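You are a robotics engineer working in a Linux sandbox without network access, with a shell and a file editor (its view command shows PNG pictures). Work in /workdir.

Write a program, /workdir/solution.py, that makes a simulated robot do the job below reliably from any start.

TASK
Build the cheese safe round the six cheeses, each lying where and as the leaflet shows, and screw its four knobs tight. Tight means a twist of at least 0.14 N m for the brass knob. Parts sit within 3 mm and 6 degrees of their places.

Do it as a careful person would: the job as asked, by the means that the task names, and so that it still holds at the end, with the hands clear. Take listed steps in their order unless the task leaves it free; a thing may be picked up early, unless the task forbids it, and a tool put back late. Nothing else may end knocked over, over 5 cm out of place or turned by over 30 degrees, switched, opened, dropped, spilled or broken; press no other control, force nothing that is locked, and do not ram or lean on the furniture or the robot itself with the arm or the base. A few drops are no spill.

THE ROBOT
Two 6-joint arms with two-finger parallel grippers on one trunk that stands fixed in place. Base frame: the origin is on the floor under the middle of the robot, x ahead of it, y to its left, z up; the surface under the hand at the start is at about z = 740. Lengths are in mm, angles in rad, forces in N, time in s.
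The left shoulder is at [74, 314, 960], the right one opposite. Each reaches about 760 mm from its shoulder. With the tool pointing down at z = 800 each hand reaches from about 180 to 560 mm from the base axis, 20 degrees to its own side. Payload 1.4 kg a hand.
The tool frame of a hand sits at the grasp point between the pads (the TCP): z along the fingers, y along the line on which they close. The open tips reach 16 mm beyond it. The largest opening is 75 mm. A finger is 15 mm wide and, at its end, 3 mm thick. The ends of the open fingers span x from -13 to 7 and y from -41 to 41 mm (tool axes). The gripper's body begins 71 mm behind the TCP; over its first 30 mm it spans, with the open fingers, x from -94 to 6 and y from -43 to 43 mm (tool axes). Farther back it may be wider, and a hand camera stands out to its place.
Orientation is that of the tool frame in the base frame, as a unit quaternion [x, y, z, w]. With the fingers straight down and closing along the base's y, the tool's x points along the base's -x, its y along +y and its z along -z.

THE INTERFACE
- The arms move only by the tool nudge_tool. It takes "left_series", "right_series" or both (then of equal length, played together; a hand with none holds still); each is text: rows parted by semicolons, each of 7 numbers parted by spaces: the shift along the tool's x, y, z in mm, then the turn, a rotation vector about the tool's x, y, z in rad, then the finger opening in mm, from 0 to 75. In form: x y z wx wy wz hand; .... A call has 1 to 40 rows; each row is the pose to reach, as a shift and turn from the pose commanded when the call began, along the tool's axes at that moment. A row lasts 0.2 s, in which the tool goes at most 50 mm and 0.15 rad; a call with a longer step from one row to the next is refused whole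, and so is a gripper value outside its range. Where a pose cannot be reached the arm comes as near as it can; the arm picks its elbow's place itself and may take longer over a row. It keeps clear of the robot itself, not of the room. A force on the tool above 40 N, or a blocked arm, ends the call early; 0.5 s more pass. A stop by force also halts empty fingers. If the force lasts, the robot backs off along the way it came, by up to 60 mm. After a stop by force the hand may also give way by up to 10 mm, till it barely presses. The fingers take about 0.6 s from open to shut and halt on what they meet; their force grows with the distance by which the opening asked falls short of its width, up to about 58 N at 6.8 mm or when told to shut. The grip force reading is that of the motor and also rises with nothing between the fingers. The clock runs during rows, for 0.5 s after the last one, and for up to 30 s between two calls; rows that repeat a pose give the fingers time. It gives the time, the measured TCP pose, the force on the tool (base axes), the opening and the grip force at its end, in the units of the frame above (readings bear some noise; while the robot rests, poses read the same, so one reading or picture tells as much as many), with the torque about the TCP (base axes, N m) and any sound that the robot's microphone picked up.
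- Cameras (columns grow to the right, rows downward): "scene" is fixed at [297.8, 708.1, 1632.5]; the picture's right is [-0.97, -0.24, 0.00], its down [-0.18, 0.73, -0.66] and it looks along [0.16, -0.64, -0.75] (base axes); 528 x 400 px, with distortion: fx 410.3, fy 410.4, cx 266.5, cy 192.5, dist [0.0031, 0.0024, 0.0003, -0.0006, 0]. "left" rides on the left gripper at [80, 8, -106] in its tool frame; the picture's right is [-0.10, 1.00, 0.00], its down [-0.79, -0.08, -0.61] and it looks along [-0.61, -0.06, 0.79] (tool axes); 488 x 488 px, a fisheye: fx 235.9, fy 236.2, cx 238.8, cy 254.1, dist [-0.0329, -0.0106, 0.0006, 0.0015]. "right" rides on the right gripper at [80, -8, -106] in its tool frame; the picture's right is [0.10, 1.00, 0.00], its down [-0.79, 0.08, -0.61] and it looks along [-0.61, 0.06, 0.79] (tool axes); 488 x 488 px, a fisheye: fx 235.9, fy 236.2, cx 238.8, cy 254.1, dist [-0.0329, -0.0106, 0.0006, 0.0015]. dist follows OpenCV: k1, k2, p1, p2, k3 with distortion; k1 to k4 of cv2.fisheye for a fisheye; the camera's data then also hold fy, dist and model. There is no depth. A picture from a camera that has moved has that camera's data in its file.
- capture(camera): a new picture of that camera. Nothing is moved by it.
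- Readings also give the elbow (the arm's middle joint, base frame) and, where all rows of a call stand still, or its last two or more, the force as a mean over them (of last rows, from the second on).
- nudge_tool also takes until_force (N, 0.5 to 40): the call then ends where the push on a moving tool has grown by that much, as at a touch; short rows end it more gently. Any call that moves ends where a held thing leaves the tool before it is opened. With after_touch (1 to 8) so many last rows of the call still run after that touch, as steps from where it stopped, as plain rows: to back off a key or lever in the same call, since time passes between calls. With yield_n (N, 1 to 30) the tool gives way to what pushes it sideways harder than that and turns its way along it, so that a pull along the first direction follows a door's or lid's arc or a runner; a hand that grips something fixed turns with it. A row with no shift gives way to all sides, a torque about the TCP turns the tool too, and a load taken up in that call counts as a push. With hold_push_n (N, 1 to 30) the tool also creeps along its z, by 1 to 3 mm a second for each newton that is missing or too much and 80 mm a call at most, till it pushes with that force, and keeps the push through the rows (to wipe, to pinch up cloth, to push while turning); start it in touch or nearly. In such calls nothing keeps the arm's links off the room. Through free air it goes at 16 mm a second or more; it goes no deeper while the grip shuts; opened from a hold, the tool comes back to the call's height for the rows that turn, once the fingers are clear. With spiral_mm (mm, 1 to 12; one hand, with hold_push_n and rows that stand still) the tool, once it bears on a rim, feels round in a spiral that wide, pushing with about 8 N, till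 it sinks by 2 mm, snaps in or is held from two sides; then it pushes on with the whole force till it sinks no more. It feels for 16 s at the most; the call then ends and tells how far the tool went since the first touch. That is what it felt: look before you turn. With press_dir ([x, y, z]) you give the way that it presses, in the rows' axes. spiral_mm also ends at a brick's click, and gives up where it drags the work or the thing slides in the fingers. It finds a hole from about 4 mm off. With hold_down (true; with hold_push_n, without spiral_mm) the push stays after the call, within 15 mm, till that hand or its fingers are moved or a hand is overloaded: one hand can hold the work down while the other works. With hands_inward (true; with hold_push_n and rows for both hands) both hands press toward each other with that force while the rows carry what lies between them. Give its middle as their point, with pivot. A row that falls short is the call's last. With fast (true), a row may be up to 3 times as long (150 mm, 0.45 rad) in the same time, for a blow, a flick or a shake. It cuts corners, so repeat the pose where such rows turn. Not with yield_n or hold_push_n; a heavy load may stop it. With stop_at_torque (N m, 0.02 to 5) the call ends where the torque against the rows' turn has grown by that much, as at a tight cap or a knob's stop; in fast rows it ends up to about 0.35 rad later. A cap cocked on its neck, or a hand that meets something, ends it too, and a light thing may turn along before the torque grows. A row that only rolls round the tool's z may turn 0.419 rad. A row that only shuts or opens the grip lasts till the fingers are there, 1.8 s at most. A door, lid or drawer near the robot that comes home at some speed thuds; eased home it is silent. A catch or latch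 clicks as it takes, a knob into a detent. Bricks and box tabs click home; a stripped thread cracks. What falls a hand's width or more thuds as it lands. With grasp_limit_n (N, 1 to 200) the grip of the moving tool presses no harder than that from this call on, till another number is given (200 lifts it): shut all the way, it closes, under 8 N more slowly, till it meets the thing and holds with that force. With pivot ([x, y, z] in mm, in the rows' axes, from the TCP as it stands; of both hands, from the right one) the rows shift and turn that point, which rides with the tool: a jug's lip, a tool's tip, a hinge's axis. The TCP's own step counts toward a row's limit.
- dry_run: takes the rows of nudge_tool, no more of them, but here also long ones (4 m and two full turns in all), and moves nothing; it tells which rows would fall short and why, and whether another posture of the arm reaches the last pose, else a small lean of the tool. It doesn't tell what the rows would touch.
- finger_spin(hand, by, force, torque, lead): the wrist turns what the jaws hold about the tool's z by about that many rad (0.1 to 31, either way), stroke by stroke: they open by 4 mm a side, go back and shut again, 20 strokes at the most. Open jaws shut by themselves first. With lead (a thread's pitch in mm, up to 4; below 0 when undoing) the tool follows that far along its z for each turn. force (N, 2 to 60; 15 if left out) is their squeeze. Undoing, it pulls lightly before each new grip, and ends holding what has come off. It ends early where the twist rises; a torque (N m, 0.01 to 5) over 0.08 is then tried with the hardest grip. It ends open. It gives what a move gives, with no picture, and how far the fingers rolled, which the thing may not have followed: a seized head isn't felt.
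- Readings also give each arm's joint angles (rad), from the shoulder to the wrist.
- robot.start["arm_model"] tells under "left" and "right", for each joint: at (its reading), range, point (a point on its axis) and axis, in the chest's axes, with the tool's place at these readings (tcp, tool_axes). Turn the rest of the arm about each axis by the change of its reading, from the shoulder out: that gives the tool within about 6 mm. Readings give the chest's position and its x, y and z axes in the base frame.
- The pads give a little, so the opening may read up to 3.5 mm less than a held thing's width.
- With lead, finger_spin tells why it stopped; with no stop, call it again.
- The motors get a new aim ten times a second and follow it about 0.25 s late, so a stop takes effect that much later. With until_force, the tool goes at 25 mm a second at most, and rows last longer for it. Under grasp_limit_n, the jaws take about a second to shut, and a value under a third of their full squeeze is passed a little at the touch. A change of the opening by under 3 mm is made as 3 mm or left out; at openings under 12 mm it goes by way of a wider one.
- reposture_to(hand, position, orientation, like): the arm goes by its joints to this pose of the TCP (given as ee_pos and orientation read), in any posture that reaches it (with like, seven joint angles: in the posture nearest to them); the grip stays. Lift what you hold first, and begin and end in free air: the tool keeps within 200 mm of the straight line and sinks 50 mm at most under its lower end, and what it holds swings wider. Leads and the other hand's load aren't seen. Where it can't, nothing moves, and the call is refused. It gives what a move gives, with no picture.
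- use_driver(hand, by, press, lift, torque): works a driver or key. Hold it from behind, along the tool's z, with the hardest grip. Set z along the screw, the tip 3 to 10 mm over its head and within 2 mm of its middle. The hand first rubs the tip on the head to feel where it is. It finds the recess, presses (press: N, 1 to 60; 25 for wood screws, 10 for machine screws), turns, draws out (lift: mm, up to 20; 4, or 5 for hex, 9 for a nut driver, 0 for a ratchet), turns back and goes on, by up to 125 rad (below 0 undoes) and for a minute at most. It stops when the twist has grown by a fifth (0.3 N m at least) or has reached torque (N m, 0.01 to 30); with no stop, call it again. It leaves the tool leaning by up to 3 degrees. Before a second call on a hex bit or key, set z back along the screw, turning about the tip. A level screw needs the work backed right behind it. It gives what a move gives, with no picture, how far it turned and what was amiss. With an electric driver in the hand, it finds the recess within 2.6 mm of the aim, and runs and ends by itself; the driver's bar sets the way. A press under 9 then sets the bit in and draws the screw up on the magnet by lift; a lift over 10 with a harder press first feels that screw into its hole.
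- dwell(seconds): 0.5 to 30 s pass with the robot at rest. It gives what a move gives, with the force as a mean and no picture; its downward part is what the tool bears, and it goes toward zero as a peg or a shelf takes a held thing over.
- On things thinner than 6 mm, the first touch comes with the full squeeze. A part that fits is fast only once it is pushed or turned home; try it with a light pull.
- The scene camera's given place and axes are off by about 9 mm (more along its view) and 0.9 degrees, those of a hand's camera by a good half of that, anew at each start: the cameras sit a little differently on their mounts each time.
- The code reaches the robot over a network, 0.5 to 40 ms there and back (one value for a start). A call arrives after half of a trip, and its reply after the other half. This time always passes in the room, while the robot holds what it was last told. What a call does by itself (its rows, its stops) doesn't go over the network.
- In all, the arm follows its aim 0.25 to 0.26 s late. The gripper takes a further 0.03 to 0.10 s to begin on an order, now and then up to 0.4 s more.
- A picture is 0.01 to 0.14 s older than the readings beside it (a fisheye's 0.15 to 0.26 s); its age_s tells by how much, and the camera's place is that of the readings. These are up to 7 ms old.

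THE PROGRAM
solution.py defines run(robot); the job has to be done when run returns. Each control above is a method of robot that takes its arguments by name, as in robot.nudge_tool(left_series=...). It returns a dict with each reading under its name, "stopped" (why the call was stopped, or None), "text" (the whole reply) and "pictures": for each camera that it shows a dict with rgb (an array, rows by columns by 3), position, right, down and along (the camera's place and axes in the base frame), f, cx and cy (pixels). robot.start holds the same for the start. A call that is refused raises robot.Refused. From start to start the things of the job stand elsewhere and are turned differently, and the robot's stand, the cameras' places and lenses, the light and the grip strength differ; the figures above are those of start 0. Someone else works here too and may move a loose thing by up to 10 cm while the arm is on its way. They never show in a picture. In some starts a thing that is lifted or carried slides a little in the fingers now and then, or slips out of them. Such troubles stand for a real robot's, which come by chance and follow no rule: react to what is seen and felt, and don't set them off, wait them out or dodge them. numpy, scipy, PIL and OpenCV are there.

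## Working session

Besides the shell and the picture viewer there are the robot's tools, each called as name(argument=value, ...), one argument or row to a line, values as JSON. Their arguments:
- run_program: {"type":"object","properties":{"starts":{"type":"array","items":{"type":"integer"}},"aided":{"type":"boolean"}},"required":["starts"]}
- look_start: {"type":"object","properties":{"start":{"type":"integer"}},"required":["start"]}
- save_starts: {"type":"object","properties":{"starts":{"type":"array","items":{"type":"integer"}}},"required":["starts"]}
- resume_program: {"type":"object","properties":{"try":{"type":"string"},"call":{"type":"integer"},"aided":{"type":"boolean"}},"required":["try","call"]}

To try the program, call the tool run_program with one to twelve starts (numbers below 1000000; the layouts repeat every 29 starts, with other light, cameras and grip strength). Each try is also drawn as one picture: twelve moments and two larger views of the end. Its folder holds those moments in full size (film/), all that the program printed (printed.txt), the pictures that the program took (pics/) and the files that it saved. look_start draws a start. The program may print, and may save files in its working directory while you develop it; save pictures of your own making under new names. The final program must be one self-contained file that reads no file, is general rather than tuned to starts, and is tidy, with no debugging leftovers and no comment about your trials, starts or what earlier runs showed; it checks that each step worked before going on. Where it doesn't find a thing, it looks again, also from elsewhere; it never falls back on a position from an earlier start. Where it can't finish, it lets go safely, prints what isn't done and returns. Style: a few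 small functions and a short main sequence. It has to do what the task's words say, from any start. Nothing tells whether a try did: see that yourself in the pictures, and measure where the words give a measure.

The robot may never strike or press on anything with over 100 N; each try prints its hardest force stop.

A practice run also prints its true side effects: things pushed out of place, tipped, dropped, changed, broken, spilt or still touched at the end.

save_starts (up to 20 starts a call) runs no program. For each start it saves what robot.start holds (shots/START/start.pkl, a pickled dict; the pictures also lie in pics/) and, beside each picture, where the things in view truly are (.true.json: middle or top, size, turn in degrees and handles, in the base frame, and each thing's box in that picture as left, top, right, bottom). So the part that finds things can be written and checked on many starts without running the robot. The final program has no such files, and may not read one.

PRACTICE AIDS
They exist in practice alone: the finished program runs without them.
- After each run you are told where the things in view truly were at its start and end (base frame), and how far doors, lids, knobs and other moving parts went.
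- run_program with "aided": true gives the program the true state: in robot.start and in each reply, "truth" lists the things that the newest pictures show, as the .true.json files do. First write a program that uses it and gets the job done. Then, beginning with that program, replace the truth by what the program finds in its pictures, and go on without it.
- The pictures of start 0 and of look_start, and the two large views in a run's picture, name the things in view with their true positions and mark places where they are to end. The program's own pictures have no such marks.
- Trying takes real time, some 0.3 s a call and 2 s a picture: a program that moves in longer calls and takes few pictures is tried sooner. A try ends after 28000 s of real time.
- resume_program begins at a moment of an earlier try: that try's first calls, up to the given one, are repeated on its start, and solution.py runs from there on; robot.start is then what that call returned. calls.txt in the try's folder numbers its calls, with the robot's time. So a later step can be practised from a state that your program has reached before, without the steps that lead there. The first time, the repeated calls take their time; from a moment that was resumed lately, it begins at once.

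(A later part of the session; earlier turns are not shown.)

```bash
cd /workdir && cat src/g_*.py
```

```text
# ---------------------------------------------------------------- the work place

VIEWS = (((420, 60, 1070), -9, 30, 0), ((400, 170, 1020), -50, 25, 10), ((340, 60, 990), 14, 8, -8),
         ((330, 330, 1010), 6, 10, 0), ((440, 380, 1010), -6, 32, 0), ((390, 430, 1000), -75, 15, 20))
SPOTS = [(x, y, TABLE) for x in (270, 480, 680) for y in (-100, 150, -350, 400)]
CHEESES = ("pyramid", "white", "yellow", "heart", "log", "square")
SMALL = CHEESES + ("knob",)
PANELS = ("short", "long")


class Job:
    """The arms, the things, and the room round them."""

    def __init__(self, robot):
        self.belief = Belief()
        self.arms = self.left, self.right = [Arm(robot, self.belief, hand) for hand in SIDE]
        kinds = ("base", "roof", "shelf", "post rack", "panel rack", *CHEESES) + ("knob", "post") * 4 + PANELS * 2
        self.things = self.belief.things = [Frame(self.belief, kind) for kind in kinds]
        self.base, self.roof, self.shelf, post_rack, self.rack = self.things[:5]
        for post, x in zip(self.all("post"), (-75, -25, 25, 75)):
            post.put(post_rack, flat(x, 0, POST_RACK_TOP), spread(0.5, 0.5, 0.5, 0.7, 0.7, 2))
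        for panel, y in zip(self.all("short") + self.all("long"), (-57, -19, 19, 57)):
            panel.put(self.rack, flat(0, y, 6), spread(3, 0.5, 0.5, 1, 0.2, 0.3))
        self.table = self.fixed = self.site = None

    def all(self, *kinds):
        return [t for t in self.things if t.kind in kinds]

    def on_table(self):
        return [t for t in self.things if t.known and t.parent is None]

    def missing(self):
        return [t for t in self.things if not t.known]

    def map_room(self, table):
        """Notes where the table is, and keeps the hands off the leaflet, the wall and the robot's own body."""
        x, y = np.moveaxis(GRID, 2, 0)
        tall = (~table & (x > np.percentile(x[table], 35))) | (np.hypot(x - 65, np.abs(y) - 300) < 85)
        top = np.where(tall, 1100, np.where((x < 150) & (np.abs(y) < 450), 915, TABLE))
        self.table, self.fixed = table, np.int16(np.kron(top, np.ones((int(CELL),) * 2)))

    def terrain(self, *without):
        standing = [t for t in self.belief.bodies() if t in self.things and t.parent not in self.arms]
        return Terrain(self.fixed, [t for t in standing if t not in without])

    def go(self, arm, T):
        arm.follow(route(arm, T, self.terrain()))

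    def park(self, arm):
        if gap(arm.pose(), parking(arm))[0] > 30:
            self.go(arm, parking(arm))

    def make_way(self, arm):
        self.park(self.right if arm is self.left else self.left)

    def catch_up(self):
        """Sets the arms' models back to the present after work on older pictures."""
        for arm in self.arms:
            arm.read(arm.reply)


def parking(arm):
    return pose((300, 500 * arm.side, 1010), tool_frame(0.5 * arm.side, 0.2))


# ---------------------------------------------------------------- looking

def sweep(arm, T):
    """Goes to a pose high over the table."""
    arm.follow(np.linspace(ik(arm.side, arm.aim), arm.joints_for(T), 20))


def overview(arm):
    for (x, y, z), yaw, tilt, lean in VIEWS:
        sweep(arm, pose((x, y * arm.side - 40, z), tool_frame(yaw * arm.side * DEG, tilt * DEG, lean * arm.side * DEG)))
        yield arm.look()
    sweep(arm, parking(arm))


def survey(job):
    """Photographs the table with both hands, calibrates them on the base, and finds the things."""
    sweep(job.left, parking(job.left))
    right, left = list(overview(job.right)), list(overview(job.left))
    for own in (right, left):
        best_fit(own[0].recall(), own[0].arm.parts, 12, 0.8)
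        find([job.base], own[:1], sigma=lying(30, 8))
        note(np.array([best_fit(picture.recall(), picture.arm.parts + [job.base], 8) for picture in own]))
    note(np.array([best_fit(picture.recall(), [job.base], 8) for picture in right]))
    for kinds, least in ((("roof", "shelf"), 0.5), (("post rack",), 0.5), (("panel rack",), 0.5), (SMALL, 0.62), (SMALL, 0.55)):
        missing = [t for t in job.missing() if t.kind in kinds]
        if missing:
            find(missing, right + left, least)
    job.map_room(Overhead(right + left).table_top(job.on_table()))
    job.catch_up()
    note("MISSING", [t.kind for t in job.missing()])


def view(job, spot, count, far=217):
    """Moves the handier arm to look at a spot from several sides, and gives that arm at each."""
    tools = np.array([pose(spot, tool_frame(yaw * DEG, tilt * DEG)) @ pose((-24, 0, -far))
                      for yaw in range(0, 360, 20) for tilt in range(-15, 46, 15)])
    terrain, eyes = job.terrain(), tools[:, :3] @ (80, 0, -106, 1)
    slant = np.linalg.norm(unit(eyes - spot)[:, :2], axis=1)
    arm, cost = min(((arm, awkwardness(arm, tools, 75, 0, terrain) + 2 * slant + 3 * bool(arm.held)) for arm in job.arms), key=lambda option: option[1].min())
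    job.make_way(arm)
    for _ in range(count):
        if np.isfinite(cost.min()):
            job.go(arm, tools[cost.argmin()])
            cost += 2 * np.exp(-np.sum((eyes - eyes[cost.argmin()]) ** 2, 1) / 150 ** 2)
            yield arm


def search(job):
    """Looks for the missing things: where they were last, and then all over the table."""
    last = [(*t.pose()[:2, 3], TABLE) for t in job.missing() if t.pose()[2, 3] > 0]
    for spot in last + SPOTS:
        if job.missing():
            note("SEARCH", [t.kind for t in job.missing()], np.array(spot))
            pictures = []
            for arm in view(job, spot, 2):
                pictures.append(arm.look())
                fit(pictures[-1], arm.parts + job.on_table())
            if pictures:
                find(job.missing(), pictures, 0.5, table=job.table)
                job.catch_up()
    if job.missing():
        raise Trouble("the %s is nowhere to be seen" % job.missing()[0].kind)


def match_up(picture, thing, *others):
    """Fits things to a picture, allowing that the first has shifted; tells how well that one and its riders matched."""
    arm, belief, group = picture.arm, thing.belief, thing.with_riders()
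    loose = thing.parent if "rack" in str(getattr(thing.parent, "kind", "")) else thing
    sigma, jolts = lying(6, 4), np.random.default_rng(0).normal(size=(7, 6)) * np.c_[[0, 1, 1, 1, 2, 2, 2]]
    if thing is arm.held:
        sigma, jolts = spread(4, 0.3, 4, 0.5, 5, 0.5), np.outer([0, 1.5, -1.5, 3, -3, 5, -5], [0, 0, 0, 0, 1, 0])
    mean, cov, results = belief.mean, belief.cov, []
    for jolt in (None, *jolts):
        if not results or max(result[0] for result in results) < (0.68 if len(results) < 4 and not group[1:] else 0.52):
            belief.mean, belief.cov, start = mean, cov, 0 * mean
            if results:
                loose.loosen(sigma * np.maximum(1, np.abs(jolt)))
                belief.loosen(arm.slack, 2 * arm.SLACK * (thing is not arm.held))
                start[loose.index] = jolt * sigma
            scores = fit(picture, [thing, *others], 9 if results else 7, jolt=start)
            match = overall([scores[t] for t in group if t in scores])
            results.append((match - 0.08 * bool(results), belief.mean, belief.cov, len(results), scores))
    match, belief.mean, belief.cov, width, scores = max(results, key=lambda result: result[0])
    note("  see", arm.hand, "%.2f:" % match, *["%s %.2f/%d" % (t.kind, *v) for t, v in scores.items()], "WIDE%d %.2f" % (width, results[0][0]) if width else "")
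    return match


def observe(arm, thing, *others):
    picture = arm.look()
    match = match_up(picture, thing, *others, *arm.parts)
    snap(picture, [thing, *others, *arm.parts])
    return match


# ---------------------------------------------------------------- choosing how to move a thing

Move = namedtuple("Move", "cost arm grasp goal")
TURNS = {"knob": 12, "white": 12, "yellow": 12, "square": 4, "pyramid": 4, "heart": 1, "post": 1}
LIFT = {"post": 24, "short": 21, "long": 21}
DROP = {"post": 30, "short": 120, "long": 120, "shelf": 50, "roof": 32, "knob": 22}
FORCE = {"post": 40, "short": 25, "long": 25, "shelf": 30, "roof": 45, "knob": 42}
GENTLE = 3.5
PADS = pose(10 * EZ, rot(-35 * DEG * EY))  # what a held thing turns about; z is the camera's line of sight
DETOUR = 9.0  # what it costs to set a thing down on the way and take it anew


def alike(kind, T):
    """All poses in which a thing looks the same as in this one."""
    n = TURNS.get(kind, 2)
    return np.array([T @ flat(0, 0, 0, 2 * np.pi * k / n) for k in range(n)])


def taking(arm, kind, T, terrain=None):
    grasps = GRASPS[kind]
    return grasps.cost + awkwardness(arm, T[..., None, :, :] @ grasps.pick, grasps.width + 2 * FINGER_GAP, LIFT.get(kind, 10), terrain)


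def leaving(arm, kind, goals, g=slice(None), terrain=None, rise=None):
    return awkwardness(arm, goals @ GRASPS[kind].held[g], GRASPS[kind].width[g] + 6, rise or DROP.get(kind, 35), terrain)


def plan_move(job, thing, goals, penalty=0.0, rise=None):
    """The easiest arm, grasp and goal by which to move a thing in one go."""
    terrain, best = job.terrain(thing), Move(np.inf, None, None, None)
    for arm in job.arms:
        take = taking(arm, thing.kind, thing.pose(), terrain)
        usable = np.flatnonzero(np.isfinite(take))
        before = take[usable] + np.reshape(penalty, (-1, 1)) + np.zeros((len(goals), 1))
        bound = before + leaving(arm, thing.kind, goals[:, None], usable, rise=rise)
        for chunk in np.array_split(np.argsort(bound, None), bound.size // 100 + 1):
            k, u = np.unravel_index(chunk, bound.shape) if bound.size else ([], [])
            if not len(k) or bound[k[0], u[0]] + 0.4 > best.cost or np.isinf(bound[k[0], u[0]]):
                break
            cost = before[k, u] + leaving(arm, thing.kind, goals[k], usable[u], terrain, rise)
            if cost.min() < best.cost:
                best = Move(cost.min(), arm, usable[u[cost.argmin()]], goals[k[cost.argmin()]])
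    return best


def distances(mask):
    """How far each cell of the grid lies inside a mask."""
    return cv2.distanceTransform(np.uint8(mask), cv2.DIST_L2, 3) * CELL


def least_distance(distance, thing, poses):
    """The least value of a map under a thing, for each pose."""
    cloud = np.vstack([thing.shape.cloud * (k, k, 0) for k in (1, 0.5)])
    return distance[cells(placed(cloud[np.unique(cloud // 12, axis=0, return_index=True)[1]], poses))].min(-1)


def stopovers(job, thing, goals, keep_free=False):
    """Free places on the table for a thing, and what it would cost to go on from each to one of its goals."""
    kind, spots = thing.kind, GRID[::7, ::7]
    room = np.minimum(distances(job.table) - 5, distances(~(covered([t for t in job.on_table() if t is not thing]) | keep_free)))
    yaws = [0] if TURNS.get(kind) == 12 else np.arange(0, 2 * np.pi / TURNS.get(kind, 2) - 0.1, np.pi / 6)
    stops = np.array([flat(x, y, TABLE + TENON * (kind == "post"), yaw)
                      for x, y in spots[(room[cells(spots)] > 25) & (spots[..., 0] < 640)] for yaw in yaws])
    stops = stops[least_distance(room, thing, stops) > (15 if kind in SMALL else 25)]
    stops = stops[np.argsort(np.linalg.norm((2 * stops - thing.pose() - goals[0])[:, :2, 3], axis=1))[:480 * len(yaws)]]
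    stops = np.random.default_rng(0).permutation(stops)[:160 * len(yaws)]
    if not len(stops):
        raise Trouble("there is no room on the table for the " + kind)
    terrain = job.terrain(thing)
    onward = np.min([(taking(arm, kind, stops) + np.min([leaving(arm, kind, goal, terrain=terrain) for goal in goals], 0)).min(1)
                     for arm in job.arms], 0)
    cost = np.minimum(onward, 50) + 60 / np.clip(least_distance(room, thing, stops), 20, 60)
    cost += np.linalg.norm(stops[:, :2, 3] - goals[0, :2, 3], axis=1) / 300
    stops = np.array([alike(kind, T) for T in stops])
    return stops.reshape(-1, 4, 4), np.repeat(cost, stops.shape[1])


# ---------------------------------------------------------------- taking and leaving

def hover(job, arm, thing, g):
    """Brings the open fingers over a thing, and takes a close look at it."""
    grasps, root = GRASPS[thing.kind], thing if thing.parent in (None, job.base) else thing.parent
    arm.opening = grasps.width[g] + 2 * FINGER_GAP
    back = max(35, thing.shape.high[2] - grasps.pick[g, 2, 3] + 32)
    for _ in range(3):
        before = thing.pose()
        job.go(arm, retreat(arm, before @ grasps.pick[g], back))
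        root.loosen(lying(2, 2))
        if thing.kind in PANELS:
            thing.loosen(spread(1.5, 0.3, 0, 2, 0, 0))
        if observe(arm, thing, *[t for t in root.with_riders() if t is not thing]) < 0.36:
            root.known, root.parent = False, None
            raise Trouble("the %s is not where it was" % thing.kind)
        note("  moved", brief(inv(before) @ thing.pose()))
        if gap(before, thing.pose())[0] < 9:
            break


def pick(job, move, thing):
    """Takes a thing up. A panel is held loosely till it has left its slot and swung into line."""
    if move.arm is None:
        raise Trouble("the %s is out of reach" % thing.kind)
    arm, g, grasps, force = move.arm, move.grasp, GRASPS[thing.kind], FORCE.get(thing.kind, GENTLE)
    note("PICK", thing.kind, move.cost, arm.hand, g, "tilt", np.arccos(-grasps.pick[g][2, 2]) / DEG, "w", grasps.width[g], brief(thing.pose())[:2], "->", brief(move.goal))
    job.make_way(arm)
    hover(job, arm, thing, g)
    before, racked = thing.pose(), thing.parent is job.rack
    arm.line(before @ grasps.pick[g])
    arm.settle(before @ grasps.pick[g])
    off = inv(arm.pose()) @ before @ grasps.pick[g]
    note("  at grasp", brief(off), "lag", arm.lag())
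    arm.grip(1.5 if thing.kind in PANELS else force)
    note("  grip", arm.width, arm.reply[arm.hand + "_grip_force"])
    if not 0.6 * grasps.width[g] - 2 < arm.width < grasps.width[g] + 6:
        raise Trouble("the fingers missed the " + thing.kind)
    slip = twist(np.array([off[0, 3], 0, off[2, 3], 0, rotvec(off[:3, :3])[1], 0]))
    sigma = spread(1.2, 0.5, 0.25, 1, 1.5, 1) if thing.kind in SMALL else spread(1.5, 0.5, 1.5, 1, 2, 1)
    arm.held = thing.put(arm, slip @ inv(grasps.held[g]), sigma, PADS)
    low, swing = arm.pose(), (thing.pose() - before)[:3, 3] * (1, 1, 0)
    arm.line(shifted(low, LIFT.get(thing.kind, 8) * EZ), 6)
    if racked and observe(arm, *job.rack.with_riders()) < 0.4:
        arm.line(low, 6)
        arm.held, arm.blocked = None, arm.blocked + [low]
        thing.put(job.rack, inv(job.rack.pose()) @ before, spread(3, 0.5, 0.5, 1, 0.2, 0.3))
        raise Trouble("the rack came up with the panel")
    arm.line(retreat(arm, shifted(low, LIFT.get(thing.kind, 8) * EZ - swing), 25), grasp_limit_n=force)
    observe(arm, thing)
    note("  in hand", job.belief.mean[thing.index] / spread(1, 1, 1, 1, 1, 1), "lag", arm.lag(), arm.width, arm.reply[arm.hand + "_grip_force"])
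    return arm


def holding(arm, goal, height=0.0):
    """The tool pose that holds the thing in the hand at some height over its goal."""
    return shifted(goal, height * EZ) @ inv(arm.held.local())


def check_hold(arm, support=None):
    """Looks at the held thing, which may have slid in the fingers, and at what it is to be set on."""
    arm.held.loosen(spread(0.4, 0.1, 0.1 if arm.held.kind in SMALL else 0.4, 0.1, 0.4, 0.1))
    picture, group = arm.look(), support.with_riders() if support else []
    match = match_up(picture, arm.held, *arm.parts)
    if group and sum(len(index) for index, _ in visible_edges(picture, group).values()) > 30:
        support.known = match_up(picture, *group) > 0.25
    snap(picture, [arm.held, *group, *arm.parts])
    if group and not support.known:
        raise Trouble("the %s is not where it was" % support.kind)
    return match


def release(arm, parent, local, sigma):
    """Lets go of a thing that has come to rest about at this pose, draws the hand back and looks at it."""
    thing, arm.held = arm.held, None
    thing.put(parent, local, sigma)
    arm.open(arm.width + 7)
    arm.line(retreat(arm, arm.pose(), max(35, thing.shape.high[2] - (arm.pose() - thing.pose())[2, 3] + 28)))
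    if observe(arm, thing, *[t for t in (parent.with_riders() if parent else []) if t is not thing]) < 0.3:
        thing.put(None, thing.pose(), sigma).known = False
        raise Trouble("the %s is not where it was set" % thing.kind)
    note("  left at", brief(inv(local) @ thing.local()))


def lay(job, arm, parent, local):
    """Sets the held thing down on the table (no parent) or on the base."""
    thing = arm.held

    def goal():
        return parent.pose() @ local if parent else local
    job.go(arm, holding(arm, goal(), DROP.get(thing.kind, 35) + 12 if parent else 30))
    check_hold(arm, parent)
    arm.line(holding(arm, goal(), 5), 8)
    if parent:
        arm.settle(holding(arm, goal(), 4))
        check_hold(arm, parent)
    arm.settle(holding(arm, goal(), 2.5), 0.5, 4)
    note("  over", brief(inv(goal()) @ thing.pose()))
    arm.nudge(-3.8 * EZ, step=2)
    T = inv(goal()) @ thing.pose()
    note("  down", brief(T), "lag", arm.lag())
    release(arm, parent, local @ flat(*T[:2, 3], 0, yaw_of(T)), lying(1.2, 2))


def set_aside(job, thing, goals, keep_free=False):
    """Moves a thing to a free spot on the table from which it can go on to one of its goals."""
    move = plan_move(job, thing, *stopovers(job, thing, goals, keep_free), rise=30)
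    lay(job, pick(job, move, thing), None, move.goal)


def put_down(job, arm):
    """Frees a hand by setting what it holds on the table."""
    stops, cost = stopovers(job, arm.held, arm.held.pose()[None])
    near = np.argsort(cost + awkwardness(arm, stops @ inv(arm.held.local()), 0, 30))[:400]
    cost = cost[near] + awkwardness(arm, stops[near] @ inv(arm.held.local()), arm.width + 7, 30, job.terrain())
    if np.isinf(cost.min()):
        raise Trouble("there is no place to set down the " + arm.held.kind)
    lay(job, arm, None, stops[near[cost.argmin()]])


def draw_back(job, arm):
    """Takes a hand up into free air, and notes whether it still holds its thing."""
    if arm.held:
        arm.grip(FORCE.get(arm.held.kind, GENTLE))
    if arm.held and arm.width < 4:
        arm.held.put(None, arm.held.pose(), lying(1, 1)).known, arm.held = False, None
    if not arm.held and arm.opening == 0:
        arm.open(arm.width + 8)
    terrain, cloud = job.terrain(), hand_cloud(arm.width)
    if arm.held:
        cloud = np.vstack([cloud, apply(arm.held.local(), arm.held.shape.cloud)])
    tools = np.array([shifted(arm.pose(), h * EZ) if arm.held else above(arm.pose(), h) for h in range(0, 141, 10)])
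    clear = (terrain.clearance(placed(cloud, tools), 8) > 2) | (arm.reach(tools) < 0.03)
    if clear.argmax():
        arm.line(tools[clear.argmax()], 6)


def persist(job, step, *args):
    """Carries out a step; after a trouble, frees the hands, finds what is lost and tries anew."""
    for attempt in range(6):
        try:
            for arm in job.arms if attempt else ():
                draw_back(job, arm)
            search(job)
            for arm in job.arms:
                if arm.held:
                    put_down(job, arm)
            return step(job, *args)
        except (Trouble, job.left.robot.Refused) as trouble:
            print("Trouble:", trouble)
            note("TROUBLE", trouble)
    raise Hopeless("a step failed time and again")
```

```bash
cd /workdir && cat src/h_*.py
```

```text
# ---------------------------------------------------------------- bringing the base and the panels within reach

PLACES = {  # in the base's frame, in the leaflet's order
    "pyramid": [flat(0, 0, BASE_TOP)], "white": [flat(-52, 0, BASE_TOP)], "yellow": [flat(52, 0, BASE_TOP)],
    "shelf": [flat(0, 0, BASE_TOP)], "heart": [flat(-52, 0, BASE_TOP + SHELF_TOP)],
    "log": [flat(0, 0, BASE_TOP + SHELF_TOP)], "square": [flat(52, 0, BASE_TOP + SHELF_TOP)],
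    "post": [flat(*corner, BASE_TOP, k * np.pi / 2) for k, corner in enumerate(CORNERS)],
    "short": [flat(x, 0, BASE_TOP, np.pi / 2) for x in (-100, 100)], "long": [flat(0, y, BASE_TOP) for y in (-75, 75)],
    "roof": [flat(0, 0, BASE_TOP + POST_HEIGHT)],
    "knob": [flat(*corner, BASE_TOP + POST_HEIGHT + ROOF_THICK) for corner in CORNERS]}


def least_sum(cost):
    """For costs by thing and place, the least total and the thing that it gives to each place."""
    orders = np.array(list(itertools.permutations(range(len(cost)))))
    totals = cost[orders, np.arange(len(cost))].sum(1)
    return totals.min(0), orders[totals.argmin(0)]


def building_cost(job, kind, sites):
    """For each site of the base, what it would cost to bring the things of a kind to their places."""
    cost = np.full((len(PLACES[kind]),) * 2 + (len(sites),), 60.0)
    for arm in job.arms:
        take = np.array([taking(arm, kind, thing.pose()) for thing in job.all(kind)])
        leave = np.array([np.min([leaving(arm, kind, (sites @ T)[:, None]) for T in alike(kind, place)[:4]], 0) for place in PLACES[kind]])
        cost = np.minimum(cost, (np.minimum(take, DETOUR + 2 * GRASPS[kind].cost)[:, None, None] + leave).min(-1))
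    return least_sum(cost)[0]


def room_for(job, thing):
    """How far each cell of the grid lies from the large things round a thing that is to slide."""
    return distances(~covered([t for t in job.on_table() if t is not thing and t.kind not in SMALL]))


def in_the_way(room, thing, goals):
    """Whether a thing would come too near to another as it slides to each goal."""
    ways = np.array([[between(thing.pose(), goal, t) for t in np.linspace(0.15, 1, 7)] for goal in goals])
    return least_distance(room, thing, ways).min(1) < np.clip(least_distance(room, thing, thing.pose()) - 3, 2, 9)


def choose_site(job, gain):
    """Where on the table the safe is easiest to build; the base's present pose, unless another is clearly better."""
    base, start, room = job.base, job.base.pose(), room_for(job, job.base)
    sites = np.array([flat(x, y, TABLE, turn * DEG) for x in range(330, 560, 12) for y in range(-220, 130, 15)
                      for turn in np.arange(-45, 46, 15) + 15 * round(yaw_of(start) / DEG / 15)])
    sites = sites[(least_distance(distances(job.table), base, sites) > 5) & (least_distance(room, base, sites) > 15)]
    sites = np.array([start, *sites])
    cost = 100.0 * in_the_way(room, base, sites) + 60 / np.maximum(least_distance(room, base, sites), 1)
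    cost[1:] += [gain + np.dot(gap(start, site), (0.01, 3)) for site in sites[1:]]
    cost += sum(building_cost(job, kind, sites) for kind in ("post", *PANELS))
    for place in PLACES["knob"]:
        cost += np.min([600 / np.maximum(stroke_angles(arm, sites @ place).max(-1), 10) for arm in job.arms], 0)
    note("site", brief(start), cost[0], "->", brief(sites[cost.argmin()]), cost.min(), len(sites))
    return sites[cost.argmin()]


def pinch_wall(job, arm, thing, g):
    """Sinks one finger into a socket or slot, and pinches the wall beside it."""
    grasps = GRASPS[thing.kind]
    hover(job, arm, thing, g)
    arm.line(shifted(thing.pose() @ grasps.pick[g], 15 * EZ))
    observe(arm, *thing.with_riders())
    arm.settle(shifted(thing.pose() @ grasps.pick[g], 12 * EZ), 0.5, 4)
    arm.nudge(-14.5 * EZ, step=3)
    note("  in socket", *arm.miss(thing.pose() @ grasps.pick[g]), arm.lag())
    if arm.miss(thing.pose() @ grasps.pick[g])[0][2] < -4:
        raise Trouble("a finger missed its hole in the " + thing.kind)
    for force in (6, 18, 60 if thing is job.base else 25):
        arm.grip(force)
    note("  grip", arm.width, arm.lag())
    if abs(arm.width - grasps.width[g]) > 4:
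        raise Trouble("the fingers missed the wall of the " + thing.kind)


def haul(holds, start, goal, drag):
    """Moves the hands on a thing in stages; they make up for how far the pull bends them, and bear down a little."""
    pulls = {arm: drag * unit(((goal - start) @ hold)[:3, 3]) for arm, hold in holds.items()}
    for part in (*np.linspace(0, 1, int(max(gap(start, goal) / np.r_[35, 0.12])) + 2)[1:], 1):
        aims = {arm: arm.aim_for(between(start, goal, part) @ hold, (*pulls[arm][:2], -5)) for arm, hold in holds.items()}
        play({arm: [between(arm.aim, aim, t) for t in eased(6)] for arm, aim in aims.items()})
        pulls = {arm: capped(-np.array(arm.reply[arm.hand + "_wrist_force"]), 2 * drag) for arm in holds}
        note("  hauled", part, *[(*arm.miss(between(start, goal, part) @ hold), arm.reply[arm.hand + "_wrist_force"], arm.width) for arm, hold in holds.items()])
    play({arm: [between(arm.aim, arm.aim_for(pose(arm.pose()[:3, 3], (goal @ hold)[:3, :3])), t) for t in eased(4)]
          for arm, hold in holds.items()})


def slide(job, thing, walls, goal):
    """Slides a thing over the table, as far toward a goal as the hands keep their pinch on its walls."""
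    for arm, g in walls.items():
        pinch_wall(job, arm, thing, g)
    holds, sigma = {arm: inv(thing.pose()) @ arm.pose() for arm in walls}, lying(4, 2)
    try:
        haul(holds, thing.pose(), goal, 6.0 if thing is job.base else 1.5)
    except Trouble as trouble:
        print("The %s stopped short: %s" % (thing.kind, trouble))
        sigma = lying(10, 5)
    poses = [arm.pose() @ inv(holds[arm]) for arm in [arm for arm in holds if arm.width > 8] or holds]
    T = between(poses[0], poses[-1], 0.5)
    thing.put(None, flat(*T[:2, 3], TABLE, yaw_of(T)), sigma)
    for arm, g in walls.items():
        arm.open(GRASPS[thing.kind].width[g] + 6)
    for arm in walls:
        arm.line(retreat(arm, shifted(arm.pose(), 10 * EZ), 40))
    thing.known = min([observe(arm, *thing.with_riders()) for arm in walls]) > 0.4
    note("  slid to", brief(thing.pose()), brief(goal), brief(T))


def plan_pull(job, site):
    """A wall for each hand, and the pose up to which they can pull the base toward its site."""
    grasps, terrain = GRASPS["base"], job.terrain(job.base, *job.all(*SMALL))
    way = np.array([between(job.base.pose(), site, t) for t in np.linspace(0, 1, 6)])
    tools = way[:, None] @ grasps.pick
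    left, right = (np.maximum.accumulate(awkwardness(arm, tools, 22, 12, terrain) + grasps.cost) for arm in job.arms)
    for k in range(len(way) - 1, 0, -1):
        cost = left[k][:, None] + right[k]
        for pair in zip(*np.unravel_index(np.argsort(cost, None)[:np.isfinite(cost).sum()], cost.shape)):
            balls = [np.array([arm_balls(arm, arm.joints_for(tools[n, g])) for n in (0, k)]) for arm, g in zip(job.arms, pair)]
            if np.linalg.norm(balls[0][:, None] - balls[1][:, :, None], axis=3).min() > 125:
                note("PULL", k, pair, cost[pair])
                return dict(zip(job.arms, pair)), way[k]
    return plan_tow(job, site, terrain)


def plan_tow(job, site, terrain):
    """A short pull by one hand, which can only draw the base toward the socket that it holds."""
    grasps, start = GRASPS["base"], job.base.pose()
    goals = np.array([start @ pose(45 * unit(apply(tool, 12 * EZ) * (1, 1, 0))) for tool in grasps.pick])
    cost = np.array([sum(awkwardness(arm, T @ grasps.pick, 22, 12, terrain) for T in (start, goals)) for arm in job.arms])
    cost += grasps.cost + np.linalg.norm((goals - site)[:, :2, 3], axis=1) / 5
    cost[:, in_the_way(room_for(job, job.base), job.base, goals)] = np.inf
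    k, g = np.unravel_index(cost.argmin(), cost.shape)
    if np.isinf(cost[k, g]):
        raise Trouble("the base is out of reach")
    note("PULL tow", k, g, cost[k, g])
    return {job.arms[k]: g}, goals[g]


def lanes(job, thing, walls, goals):
    """What a sliding thing and the hands on it sweep, with a margin; and the part of that which they draw near to."""
    way = np.array([between(A, B, t) for A, B in zip([thing.pose(), *goals], goals) for t in np.linspace(0, 1, 10)])
    swept = np.any([covered([thing], T) for T in way], 0)
    hands = placed(hand_cloud(22), way[:10, None] @ GRASPS[thing.kind].pick[list(walls.values())]).reshape(-1, 3)
    swept[cells(hands[hands[:, 2] < TABLE + 52])] = True
    near = distances(~swept)
    return near < 24, near < np.minimum(15, distances(~covered([thing])) - 3)


def goals_of(job, kind):
    return np.concatenate([alike(kind, job.site @ place) for place in PLACES[kind]])


def make_room(job, thing):
    """Sets neighbours of a thing aside, if they leave the hands no way to it."""
    def far(other):
        return other.shape.distance(apply(inv(other.pose()), thing.pose()[None, :3, 3]))[0]
    near = sorted((t for t in job.all(*PLACES) if t is not thing and t.parent is not job.base), key=far)[:5]
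    for blockers in itertools.chain(*(itertools.combinations(near, n) for n in range(5))):
        terrain = job.terrain(thing, *blockers)
        if any(np.isfinite(taking(arm, thing.kind, thing.pose(), terrain)).any() for arm in job.arms):
            for other in sorted(blockers, key=lambda t: t.pose()[0, 3]):
                set_aside(job, other, goals_of(job, other.kind), np.linalg.norm(GRID - thing.pose()[:2, 3], axis=2) < 200)
            return


def clear_away(job, thing, lane, way):
    if thing.parent is None and (covered([thing]) & way).any():
        make_room(job, thing)
        set_aside(job, thing, goals_of(job, thing.kind), lane)


def clear_and_slide(job, thing, walls, *goals):
    """Clears the small things from the way through all the goals, and slides a thing to the first."""
    for small in sorted(job.all(*SMALL), key=lambda t: t.pose()[0, 3]):
        persist(job, clear_away, small, *lanes(job, thing, walls, goals))
    checkpoint(job, "cleared")
    for arm in job.arms:
        job.park(arm)
    slide(job, thing, walls, goals[0])


def pull_base(job, gain):
    """Pulls the base toward where the arms reach all round it; tells whether it was there already."""
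    job.site = choose_site(job, gain)
    if gap(job.site, job.base.pose())[0] == 0:
        return True
    clear_and_slide(job, job.base, *plan_pull(job, job.site), job.site)
    return False


def turn_rack(job, home):
    """Slides the panel rack a little from its first place, if that makes its last panels easier to take."""
    rack, arm, start = job.rack, job.left, job.rack.pose()
    poses = np.array([start] + [shifted(home @ flat(0, 0, 0, turn * DEG), rot(way * DEG * EZ) @ (far, 0, 0))
                                for far in (15, 28, 38) for way in range(90, 271, 30) for turn in range(-21, 22, 7)])
    cost = sum(np.minimum(taking(arm, t.kind, poses @ t.local()).min(1), 30) for t in rack.with_riders() if t is not rack)
    cost[1:] += 3 + 100 * in_the_way(room_for(job, rack), rack, poses[1:])
    terrain = job.terrain(rack, *job.all(*SMALL))
    holds = taking(arm, rack.kind, start, terrain) + np.array([taking(arm, rack.kind, T) for T in poses])
    cost[1:] += 0.1 * holds.min(1)[1:]
    note("RACK", cost[0], cost.min(), brief(inv(home) @ poses[cost.argmin()]))
    if cost.argmin():
        clear_and_slide(job, rack, {arm: holds[cost.argmin()].argmin()}, poses[cost.argmin()])


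# ---------------------------------------------------------------- building

DEPTH = {"post": TENON, "short": POST_HEIGHT, "long": POST_HEIGHT, "roof": STUD, "knob": STUD - ROOF_THICK}
PLAY = {"post": spread(0.8, 0.8, 0.3, 0.6, 0.6, 2), "short": spread(1, 0.6, 0.3, 0.5, 0.2, 0.5),
        "long": spread(1, 0.6, 0.3, 0.5, 0.2, 0.4), "roof": lying(1, 0.5), "knob": spread(1, 1, 1, 1, 1, 0)}
THREAD = 6.0  # how high a knob sits on its stud before it is turned
PROBES = [(0, 0), (0, 0)] + [r * np.array([np.cos(a), np.sin(a)]) for r, n in ((1.3, 6), (2.6, 10))
                             for a in np.arange(n) * 2 * np.pi / n]


def guides_of(job, kind, local):
    """The posts along which a part slides to its place."""
    reach = {"post": 0, "knob": 20, "roof": 150}.get(kind, 110)
    return [p for p in job.all("post") if p.parent is job.base and np.linalg.norm((p.local() - local)[:2, 3]) < reach]


def mouth(job, local, guides):
    """A place on the base, shifted and turned as the tops of the guiding posts lean."""
    if not guides:
        return job.base.pose() @ local
    tops = np.array([apply(post.local(), POST_HEIGHT * EZ)[:2] for post in guides])
    there, here = tops @ (1, 1j), (np.sign(tops) * CORNERS[2]) @ (1, 1j)
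    turn = np.angle(np.sum((there - there.mean()) * np.conj(here - here.mean())))
    shift = there.mean() - here.mean() * np.exp(1j * turn)
    return job.base.pose() @ flat(shift.real, shift.imag, 0, turn) @ local


def waiting_place(job, arm, goal):
    """A place over a goal from which the camera sees it, and where the held part can't meet the shelf or a stud."""
    kind, tool = arm.held.kind, holding(arm, goal)
    asides = {"post": [8 * unit((goal - job.base.pose())[:3, 3] * (1, 1, 0))], "knob": [0 * EZ],
              "roof": [far * unit(tool[:3, 0] * (1, 1, 0)) for far in (80, 40, 0)]}.get(kind, [18 * goal[:3, 1], -18 * goal[:3, 1]])
    places = np.array([shifted(goal, aside + (DEPTH[kind] + 16) * EZ) for aside in asides])
    return places[np.minimum(arm.reach(places @ inv(arm.held.local())), 0.06 if kind == "roof" else 1).argmax()]


def enter(job, arm, local):
    """Feels the held part into the mouth of its socket, grooves or holes, with a look at each try."""
    thing, depth, guides = arm.held, DEPTH[arm.held.kind], guides_of(job, arm.held.kind, local)
    job.go(arm, holding(arm, waiting_place(job, arm, mouth(job, local, guides))))
    for post in guides:
        post.loosen(0.5 * PLAY["post"])
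    check_hold(arm, job.base)
    note("  over", brief(inv(mouth(job, local, guides)) @ thing.pose()))
    if thing is job.roof or thing.kind in PANELS:
        arm.line(holding(arm, mouth(job, local, guides), depth + 14))
    arm.line(holding(arm, mouth(job, local, guides), depth + 4), 8)
    check_hold(arm, job.base)
    for x, y in PROBES:
        arm.settle(holding(arm, shifted(mouth(job, local, guides), (x, y, 0)), depth + 2.5), 0.5)
        note("  try", x, y, brief(inv(mouth(job, local, guides)) @ thing.pose()))
        arm.nudge(-8.5 * EZ, step=2)
        lag = arm.lag()
        check_hold(arm, job.base)
        note("   ->", brief(inv(mouth(job, local, guides)) @ thing.pose()), lag)
        if (thing.pose() - job.base.pose() @ local)[2, 3] < depth - 3.8:
            return
        arm.nudge(8.5 * EZ)
    raise Trouble("the %s won't go in" % thing.kind)


def plug(job, arm, local):
    """Puts the held part into its place and lowers it till it bears."""
    thing, rest = arm.held, THREAD * (arm.held.kind == "knob")
    enter(job, arm, local)
    goal = shifted(job.base.pose() @ local, rest * EZ)
    for n in range(13):
        height = (thing.pose() - goal)[2, 3]
        if height > 10 and arm.lag()[2] > -5:
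            arm.line(holding(arm, goal, max(height - (12 if n == 0 else 35), 4)), 7)
            if n == 0 and thing.kind in PANELS and (check_hold(arm, job.base) < 0.45 or gap(thing.pose(), goal)[1] > 3 * DEG):
                raise Trouble("a corner of the panel has missed its groove")
        elif height > -1.5 and arm.lag()[2] > (-2.5 if height < 2 else -7):
            arm.nudge(-2.5 * EZ)
    check_hold(arm, job.base)
    note("  home", brief(inv(goal) @ thing.pose()), arm.lag())
    if (thing.pose() - goal)[2, 3] > 3:
        raise Trouble("the %s sticks on its way down" % thing.kind)
    release(arm, job.base, shifted(local, rest * EZ), PLAY[thing.kind])


def sits(job, thing, place, slack=0.0):
    """Whether a thing is in a place; what is plugged in is held there by its fit."""
    if not thing.known or thing.parent is not job.base:
        return False
    shift, turn = min((gap(thing.local(), T) for T in alike(thing.kind, place)), key=lambda miss: miss[1])
    return shift < 12 if thing.kind in DEPTH else shift < 1.7 + slack and (turn < (3.5 + slack) * DEG or TURNS.get(thing.kind) == 12)


def left_to_do(job, kind, slack=0.0):
    """The things of a kind that are not in a place, and the places that are not filled."""
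    return ([t for t in job.all(kind) if not any(sits(job, t, T, slack) for T in PLACES[kind])],
            [T for T in PLACES[kind] if not any(sits(job, t, T, slack) for t in job.all(kind))])


def next_move(job, kind):
    """Pairs the things of a kind with their places, and tells which to move first, where to and how."""
    things, places = left_to_do(job, kind)
    moves = [[plan_move(job, thing, alike(kind, job.base.pose() @ T)) for T in places] for thing in things]
    order = least_sum(np.minimum([[move.cost for move in row] for row in moves], DETOUR + 3))[1]

    def urgency(option):
        thing, place, move = option
        near, far = (np.linalg.norm(T[:2, 3] - (60, 300)) for T in (thing.pose(), job.base.pose() @ place))
        return (near if kind in PANELS else 1000 * (move.cost > DETOUR + 3) - far) - 2000 * (thing.parent is None)
    return min(((things[i], places[j], moves[i][j]) for j, i in enumerate(order)), key=urgency)


def install(job, kind):
    """Brings one more thing of a kind to its place; by way of the table, if no grasp suits both ends."""
    thing, place, move = next_move(job, kind)
    if move.arm is None:
        make_room(job, thing)
        move = plan_move(job, thing, alike(kind, job.base.pose() @ place))
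    for detours in range(2):
        if move.cost > (DETOUR + 3 if thing.parent is not job.base and not detours else 40):
            set_aside(job, thing, alike(kind, job.base.pose() @ place))
            move = plan_move(job, thing, alike(kind, job.base.pose() @ place))
    local = min(alike(kind, place), key=lambda T: gap(job.base.pose() @ T, move.goal)[1]) if move.arm else None
    arm = pick(job, move, thing)
    for attempt in range(2):
        try:
            return plug(job, arm, local) if kind in DEPTH else lay(job, arm, job.base, local)
        except Trouble as trouble:
            note("trouble", trouble)
            draw_back(job, arm)
            if attempt or not arm.held or not job.base.known:
                raise


def inspect(job, kinds):
    """Measures from above, from two sides, where the things of these kinds lie."""
    for thing in job.all(*kinds):
        thing.loosen(lying(1.5, 2))
    for arm in view(job, apply(job.base.pose(), PLACES[kinds[0]][0][2, 3] * EZ), 2, 150):
        observe(arm, *job.base.with_riders())
    note("  inspected", *[(t.kind, brief(t.local())[[0, 1, 5]]) for t in job.all(*kinds)])


def place_all(job, kinds):
    """Brings all things of these kinds to their places, and sets right what has come to lie askew."""
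    count = len(job.all(*kinds))
    for moves in range(count + 7):
        def undone():
            return [kind for kind in kinds if left_to_do(job, kind, 0.25 * max(moves - count - 1, 0))[0]]
        if not undone() and kinds[0] in CHEESES:
            persist(job, inspect, kinds)
        if not undone():
            return
        persist(job, install, undone()[0])
    raise Hopeless("the %s won't sit in its place" % undone()[0])


# ---------------------------------------------------------------- the knobs

STROKES = np.array([[pinch((0, 0, 13), yaw, tilt) for yaw in range(360, -360, -10)] for tilt in range(-20, 41, 10)])
TIGHT = 0.19  # N m, with a margin over the 0.14 asked for


def can_turn(arm, tools):
    return np.minimum(arm.reach(tools), arm.reach(above(tools, 30)) + 0.05) > 0.1


def stroke_angles(arm, places):
    """For each tilt of the hand, the longest stroke round a knob in degrees, less a little for the tilt."""
    free, run, longest = can_turn(arm, places[..., None, None, :, :] @ STROKES), 0, 0
    for k in range(free.shape[-1]):
        run = (run + 10) * free[..., k]
        longest = np.maximum(longest, run)
    return np.minimum(longest - 10, 220) - np.abs(np.arange(-20, 41, 10))


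def plan_stroke(job, place):
    """The arm and the run of tool poses that turn a knob farthest in one stroke."""
    arm = max(job.arms, key=lambda arm: stroke_angles(arm, place).max())
    tools = place @ STROKES[stroke_angles(arm, place).argmax()]
    stops = np.flatnonzero(np.r_[True, ~can_turn(arm, tools), True])
    k = np.diff(stops).argmax()
    if stops[k + 1] - stops[k] < 6:
        raise Trouble("a knob is out of reach")
    return arm, tools[stops[k]:stops[k + 1] - 1]


def wrench(arm, path):
    """Turns the knob on slowly with a full grip, and tells the twist that it bears."""
    arm.grip(55)
    play({arm: [fk(arm.side, q) for q in np.linspace(path[0], path[1], 4)]})
    twists = []
    for k in (1, 2, 3):
        arm.follow(path[k:k + 2], 0.5)
        twists.append(arm.reply[arm.hand + "_moment"][2])
    return twists


def screw(job, knob):
    """Screws a knob down stroke by stroke till it is tight; the pads slip before the thread could strip."""
    seat = min(PLACES["knob"], key=lambda T: gap(T, knob.local())[0])
    arm, tools = plan_stroke(job, flat(*knob.pose()[:2, 3], (job.base.pose() @ seat)[2, 3]))
    note("SCREW", arm.hand, len(tools) * 10 - 10, np.arccos(-tools[0][2, 2]) / DEG)
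    job.make_way(arm)
    arm.opening, before = 33.0, knob.pose()
    for T in (tools[-1], tools[0]):
        job.go(arm, retreat(arm, T, 30))
        observe(arm, knob, *[t for t in job.base.with_riders() if t is not knob])
    path = np.array([arm.joints_for(T) for T in shifted(tools, (knob.pose() - before)[:3, 3] * (1, 1, 0))])
    arm.glide(fk(arm.side, path[0]))
    for stroke in range(int(3600 / (10 * len(path) - 10)) + 2):
        arm.grip(FORCE["knob"])
        if abs(arm.width - 21) > 3:
            raise Trouble("the fingers missed a knob")
        snug = arm.follow(path, 2, stop_at_torque=0.15)
        k = np.linalg.norm(path - arm.q, axis=1).argmin()
        note("  stroke", stroke, k, snug, arm.width, arm.reply[arm.hand + "_moment"][2], arm.lag())
        arm.open(33)
        arm.follow(np.vstack([ik(arm.side, arm.aim), path[k::-1]]), 2)
        if snug:
            twists = wrench(arm, path)
            note("  twists", twists, "after turns", (stroke * (len(path) - 1) + k) / 36)
            arm.open(33)
            arm.follow(path[4::-1], 2)
            if np.median(twists) > TIGHT:
                knob.put(job.base, flat(*knob.local()[:2, 3], seat[2, 3]), spread(1, 1, 3, 1, 1, 0))
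                arm.line(retreat(arm, arm.pose(), 35))
                observe(arm, knob, job.roof)
                note("  knob at", brief(inv(seat) @ knob.local()))
                return
    raise Trouble("a knob doesn't come tight")


# ---------------------------------------------------------------- the job

def bring_base(job):
    for gain in (4, 8, 8, 12, 20):
        if persist(job, pull_base, gain):
            return


def build(job):
    rack_home = job.rack.pose()
    for kinds in (CHEESES[:3], ["shelf"], CHEESES[3:], ["post"], ["short"], ["long"], ["roof"], ["knob"]):
        if "long" in kinds and any(panel.parent is job.rack for panel in job.all("long")):
            persist(job, turn_rack, rack_home)
        place_all(job, kinds)
        checkpoint(job, kinds[-1])
    for knob in job.all("knob"):
        persist(job, screw, knob)


def stand_clear(job):
    """Sets down what the hands hold and parks them."""
    for arm in job.arms:
        try:
            draw_back(job, arm)
            if arm.held:
                put_down(job, arm)
            job.park(arm)
        except Trouble as trouble:
            print("The %s hand could not be parked: %s" % (arm.hand, trouble))


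def run(robot):
    job = Job(robot)
    survey(job)
    try:
        bring_base(job)
        build(job)
    except Hopeless as trouble:
        print("Not done:", trouble)
    stand_clear(job)
```

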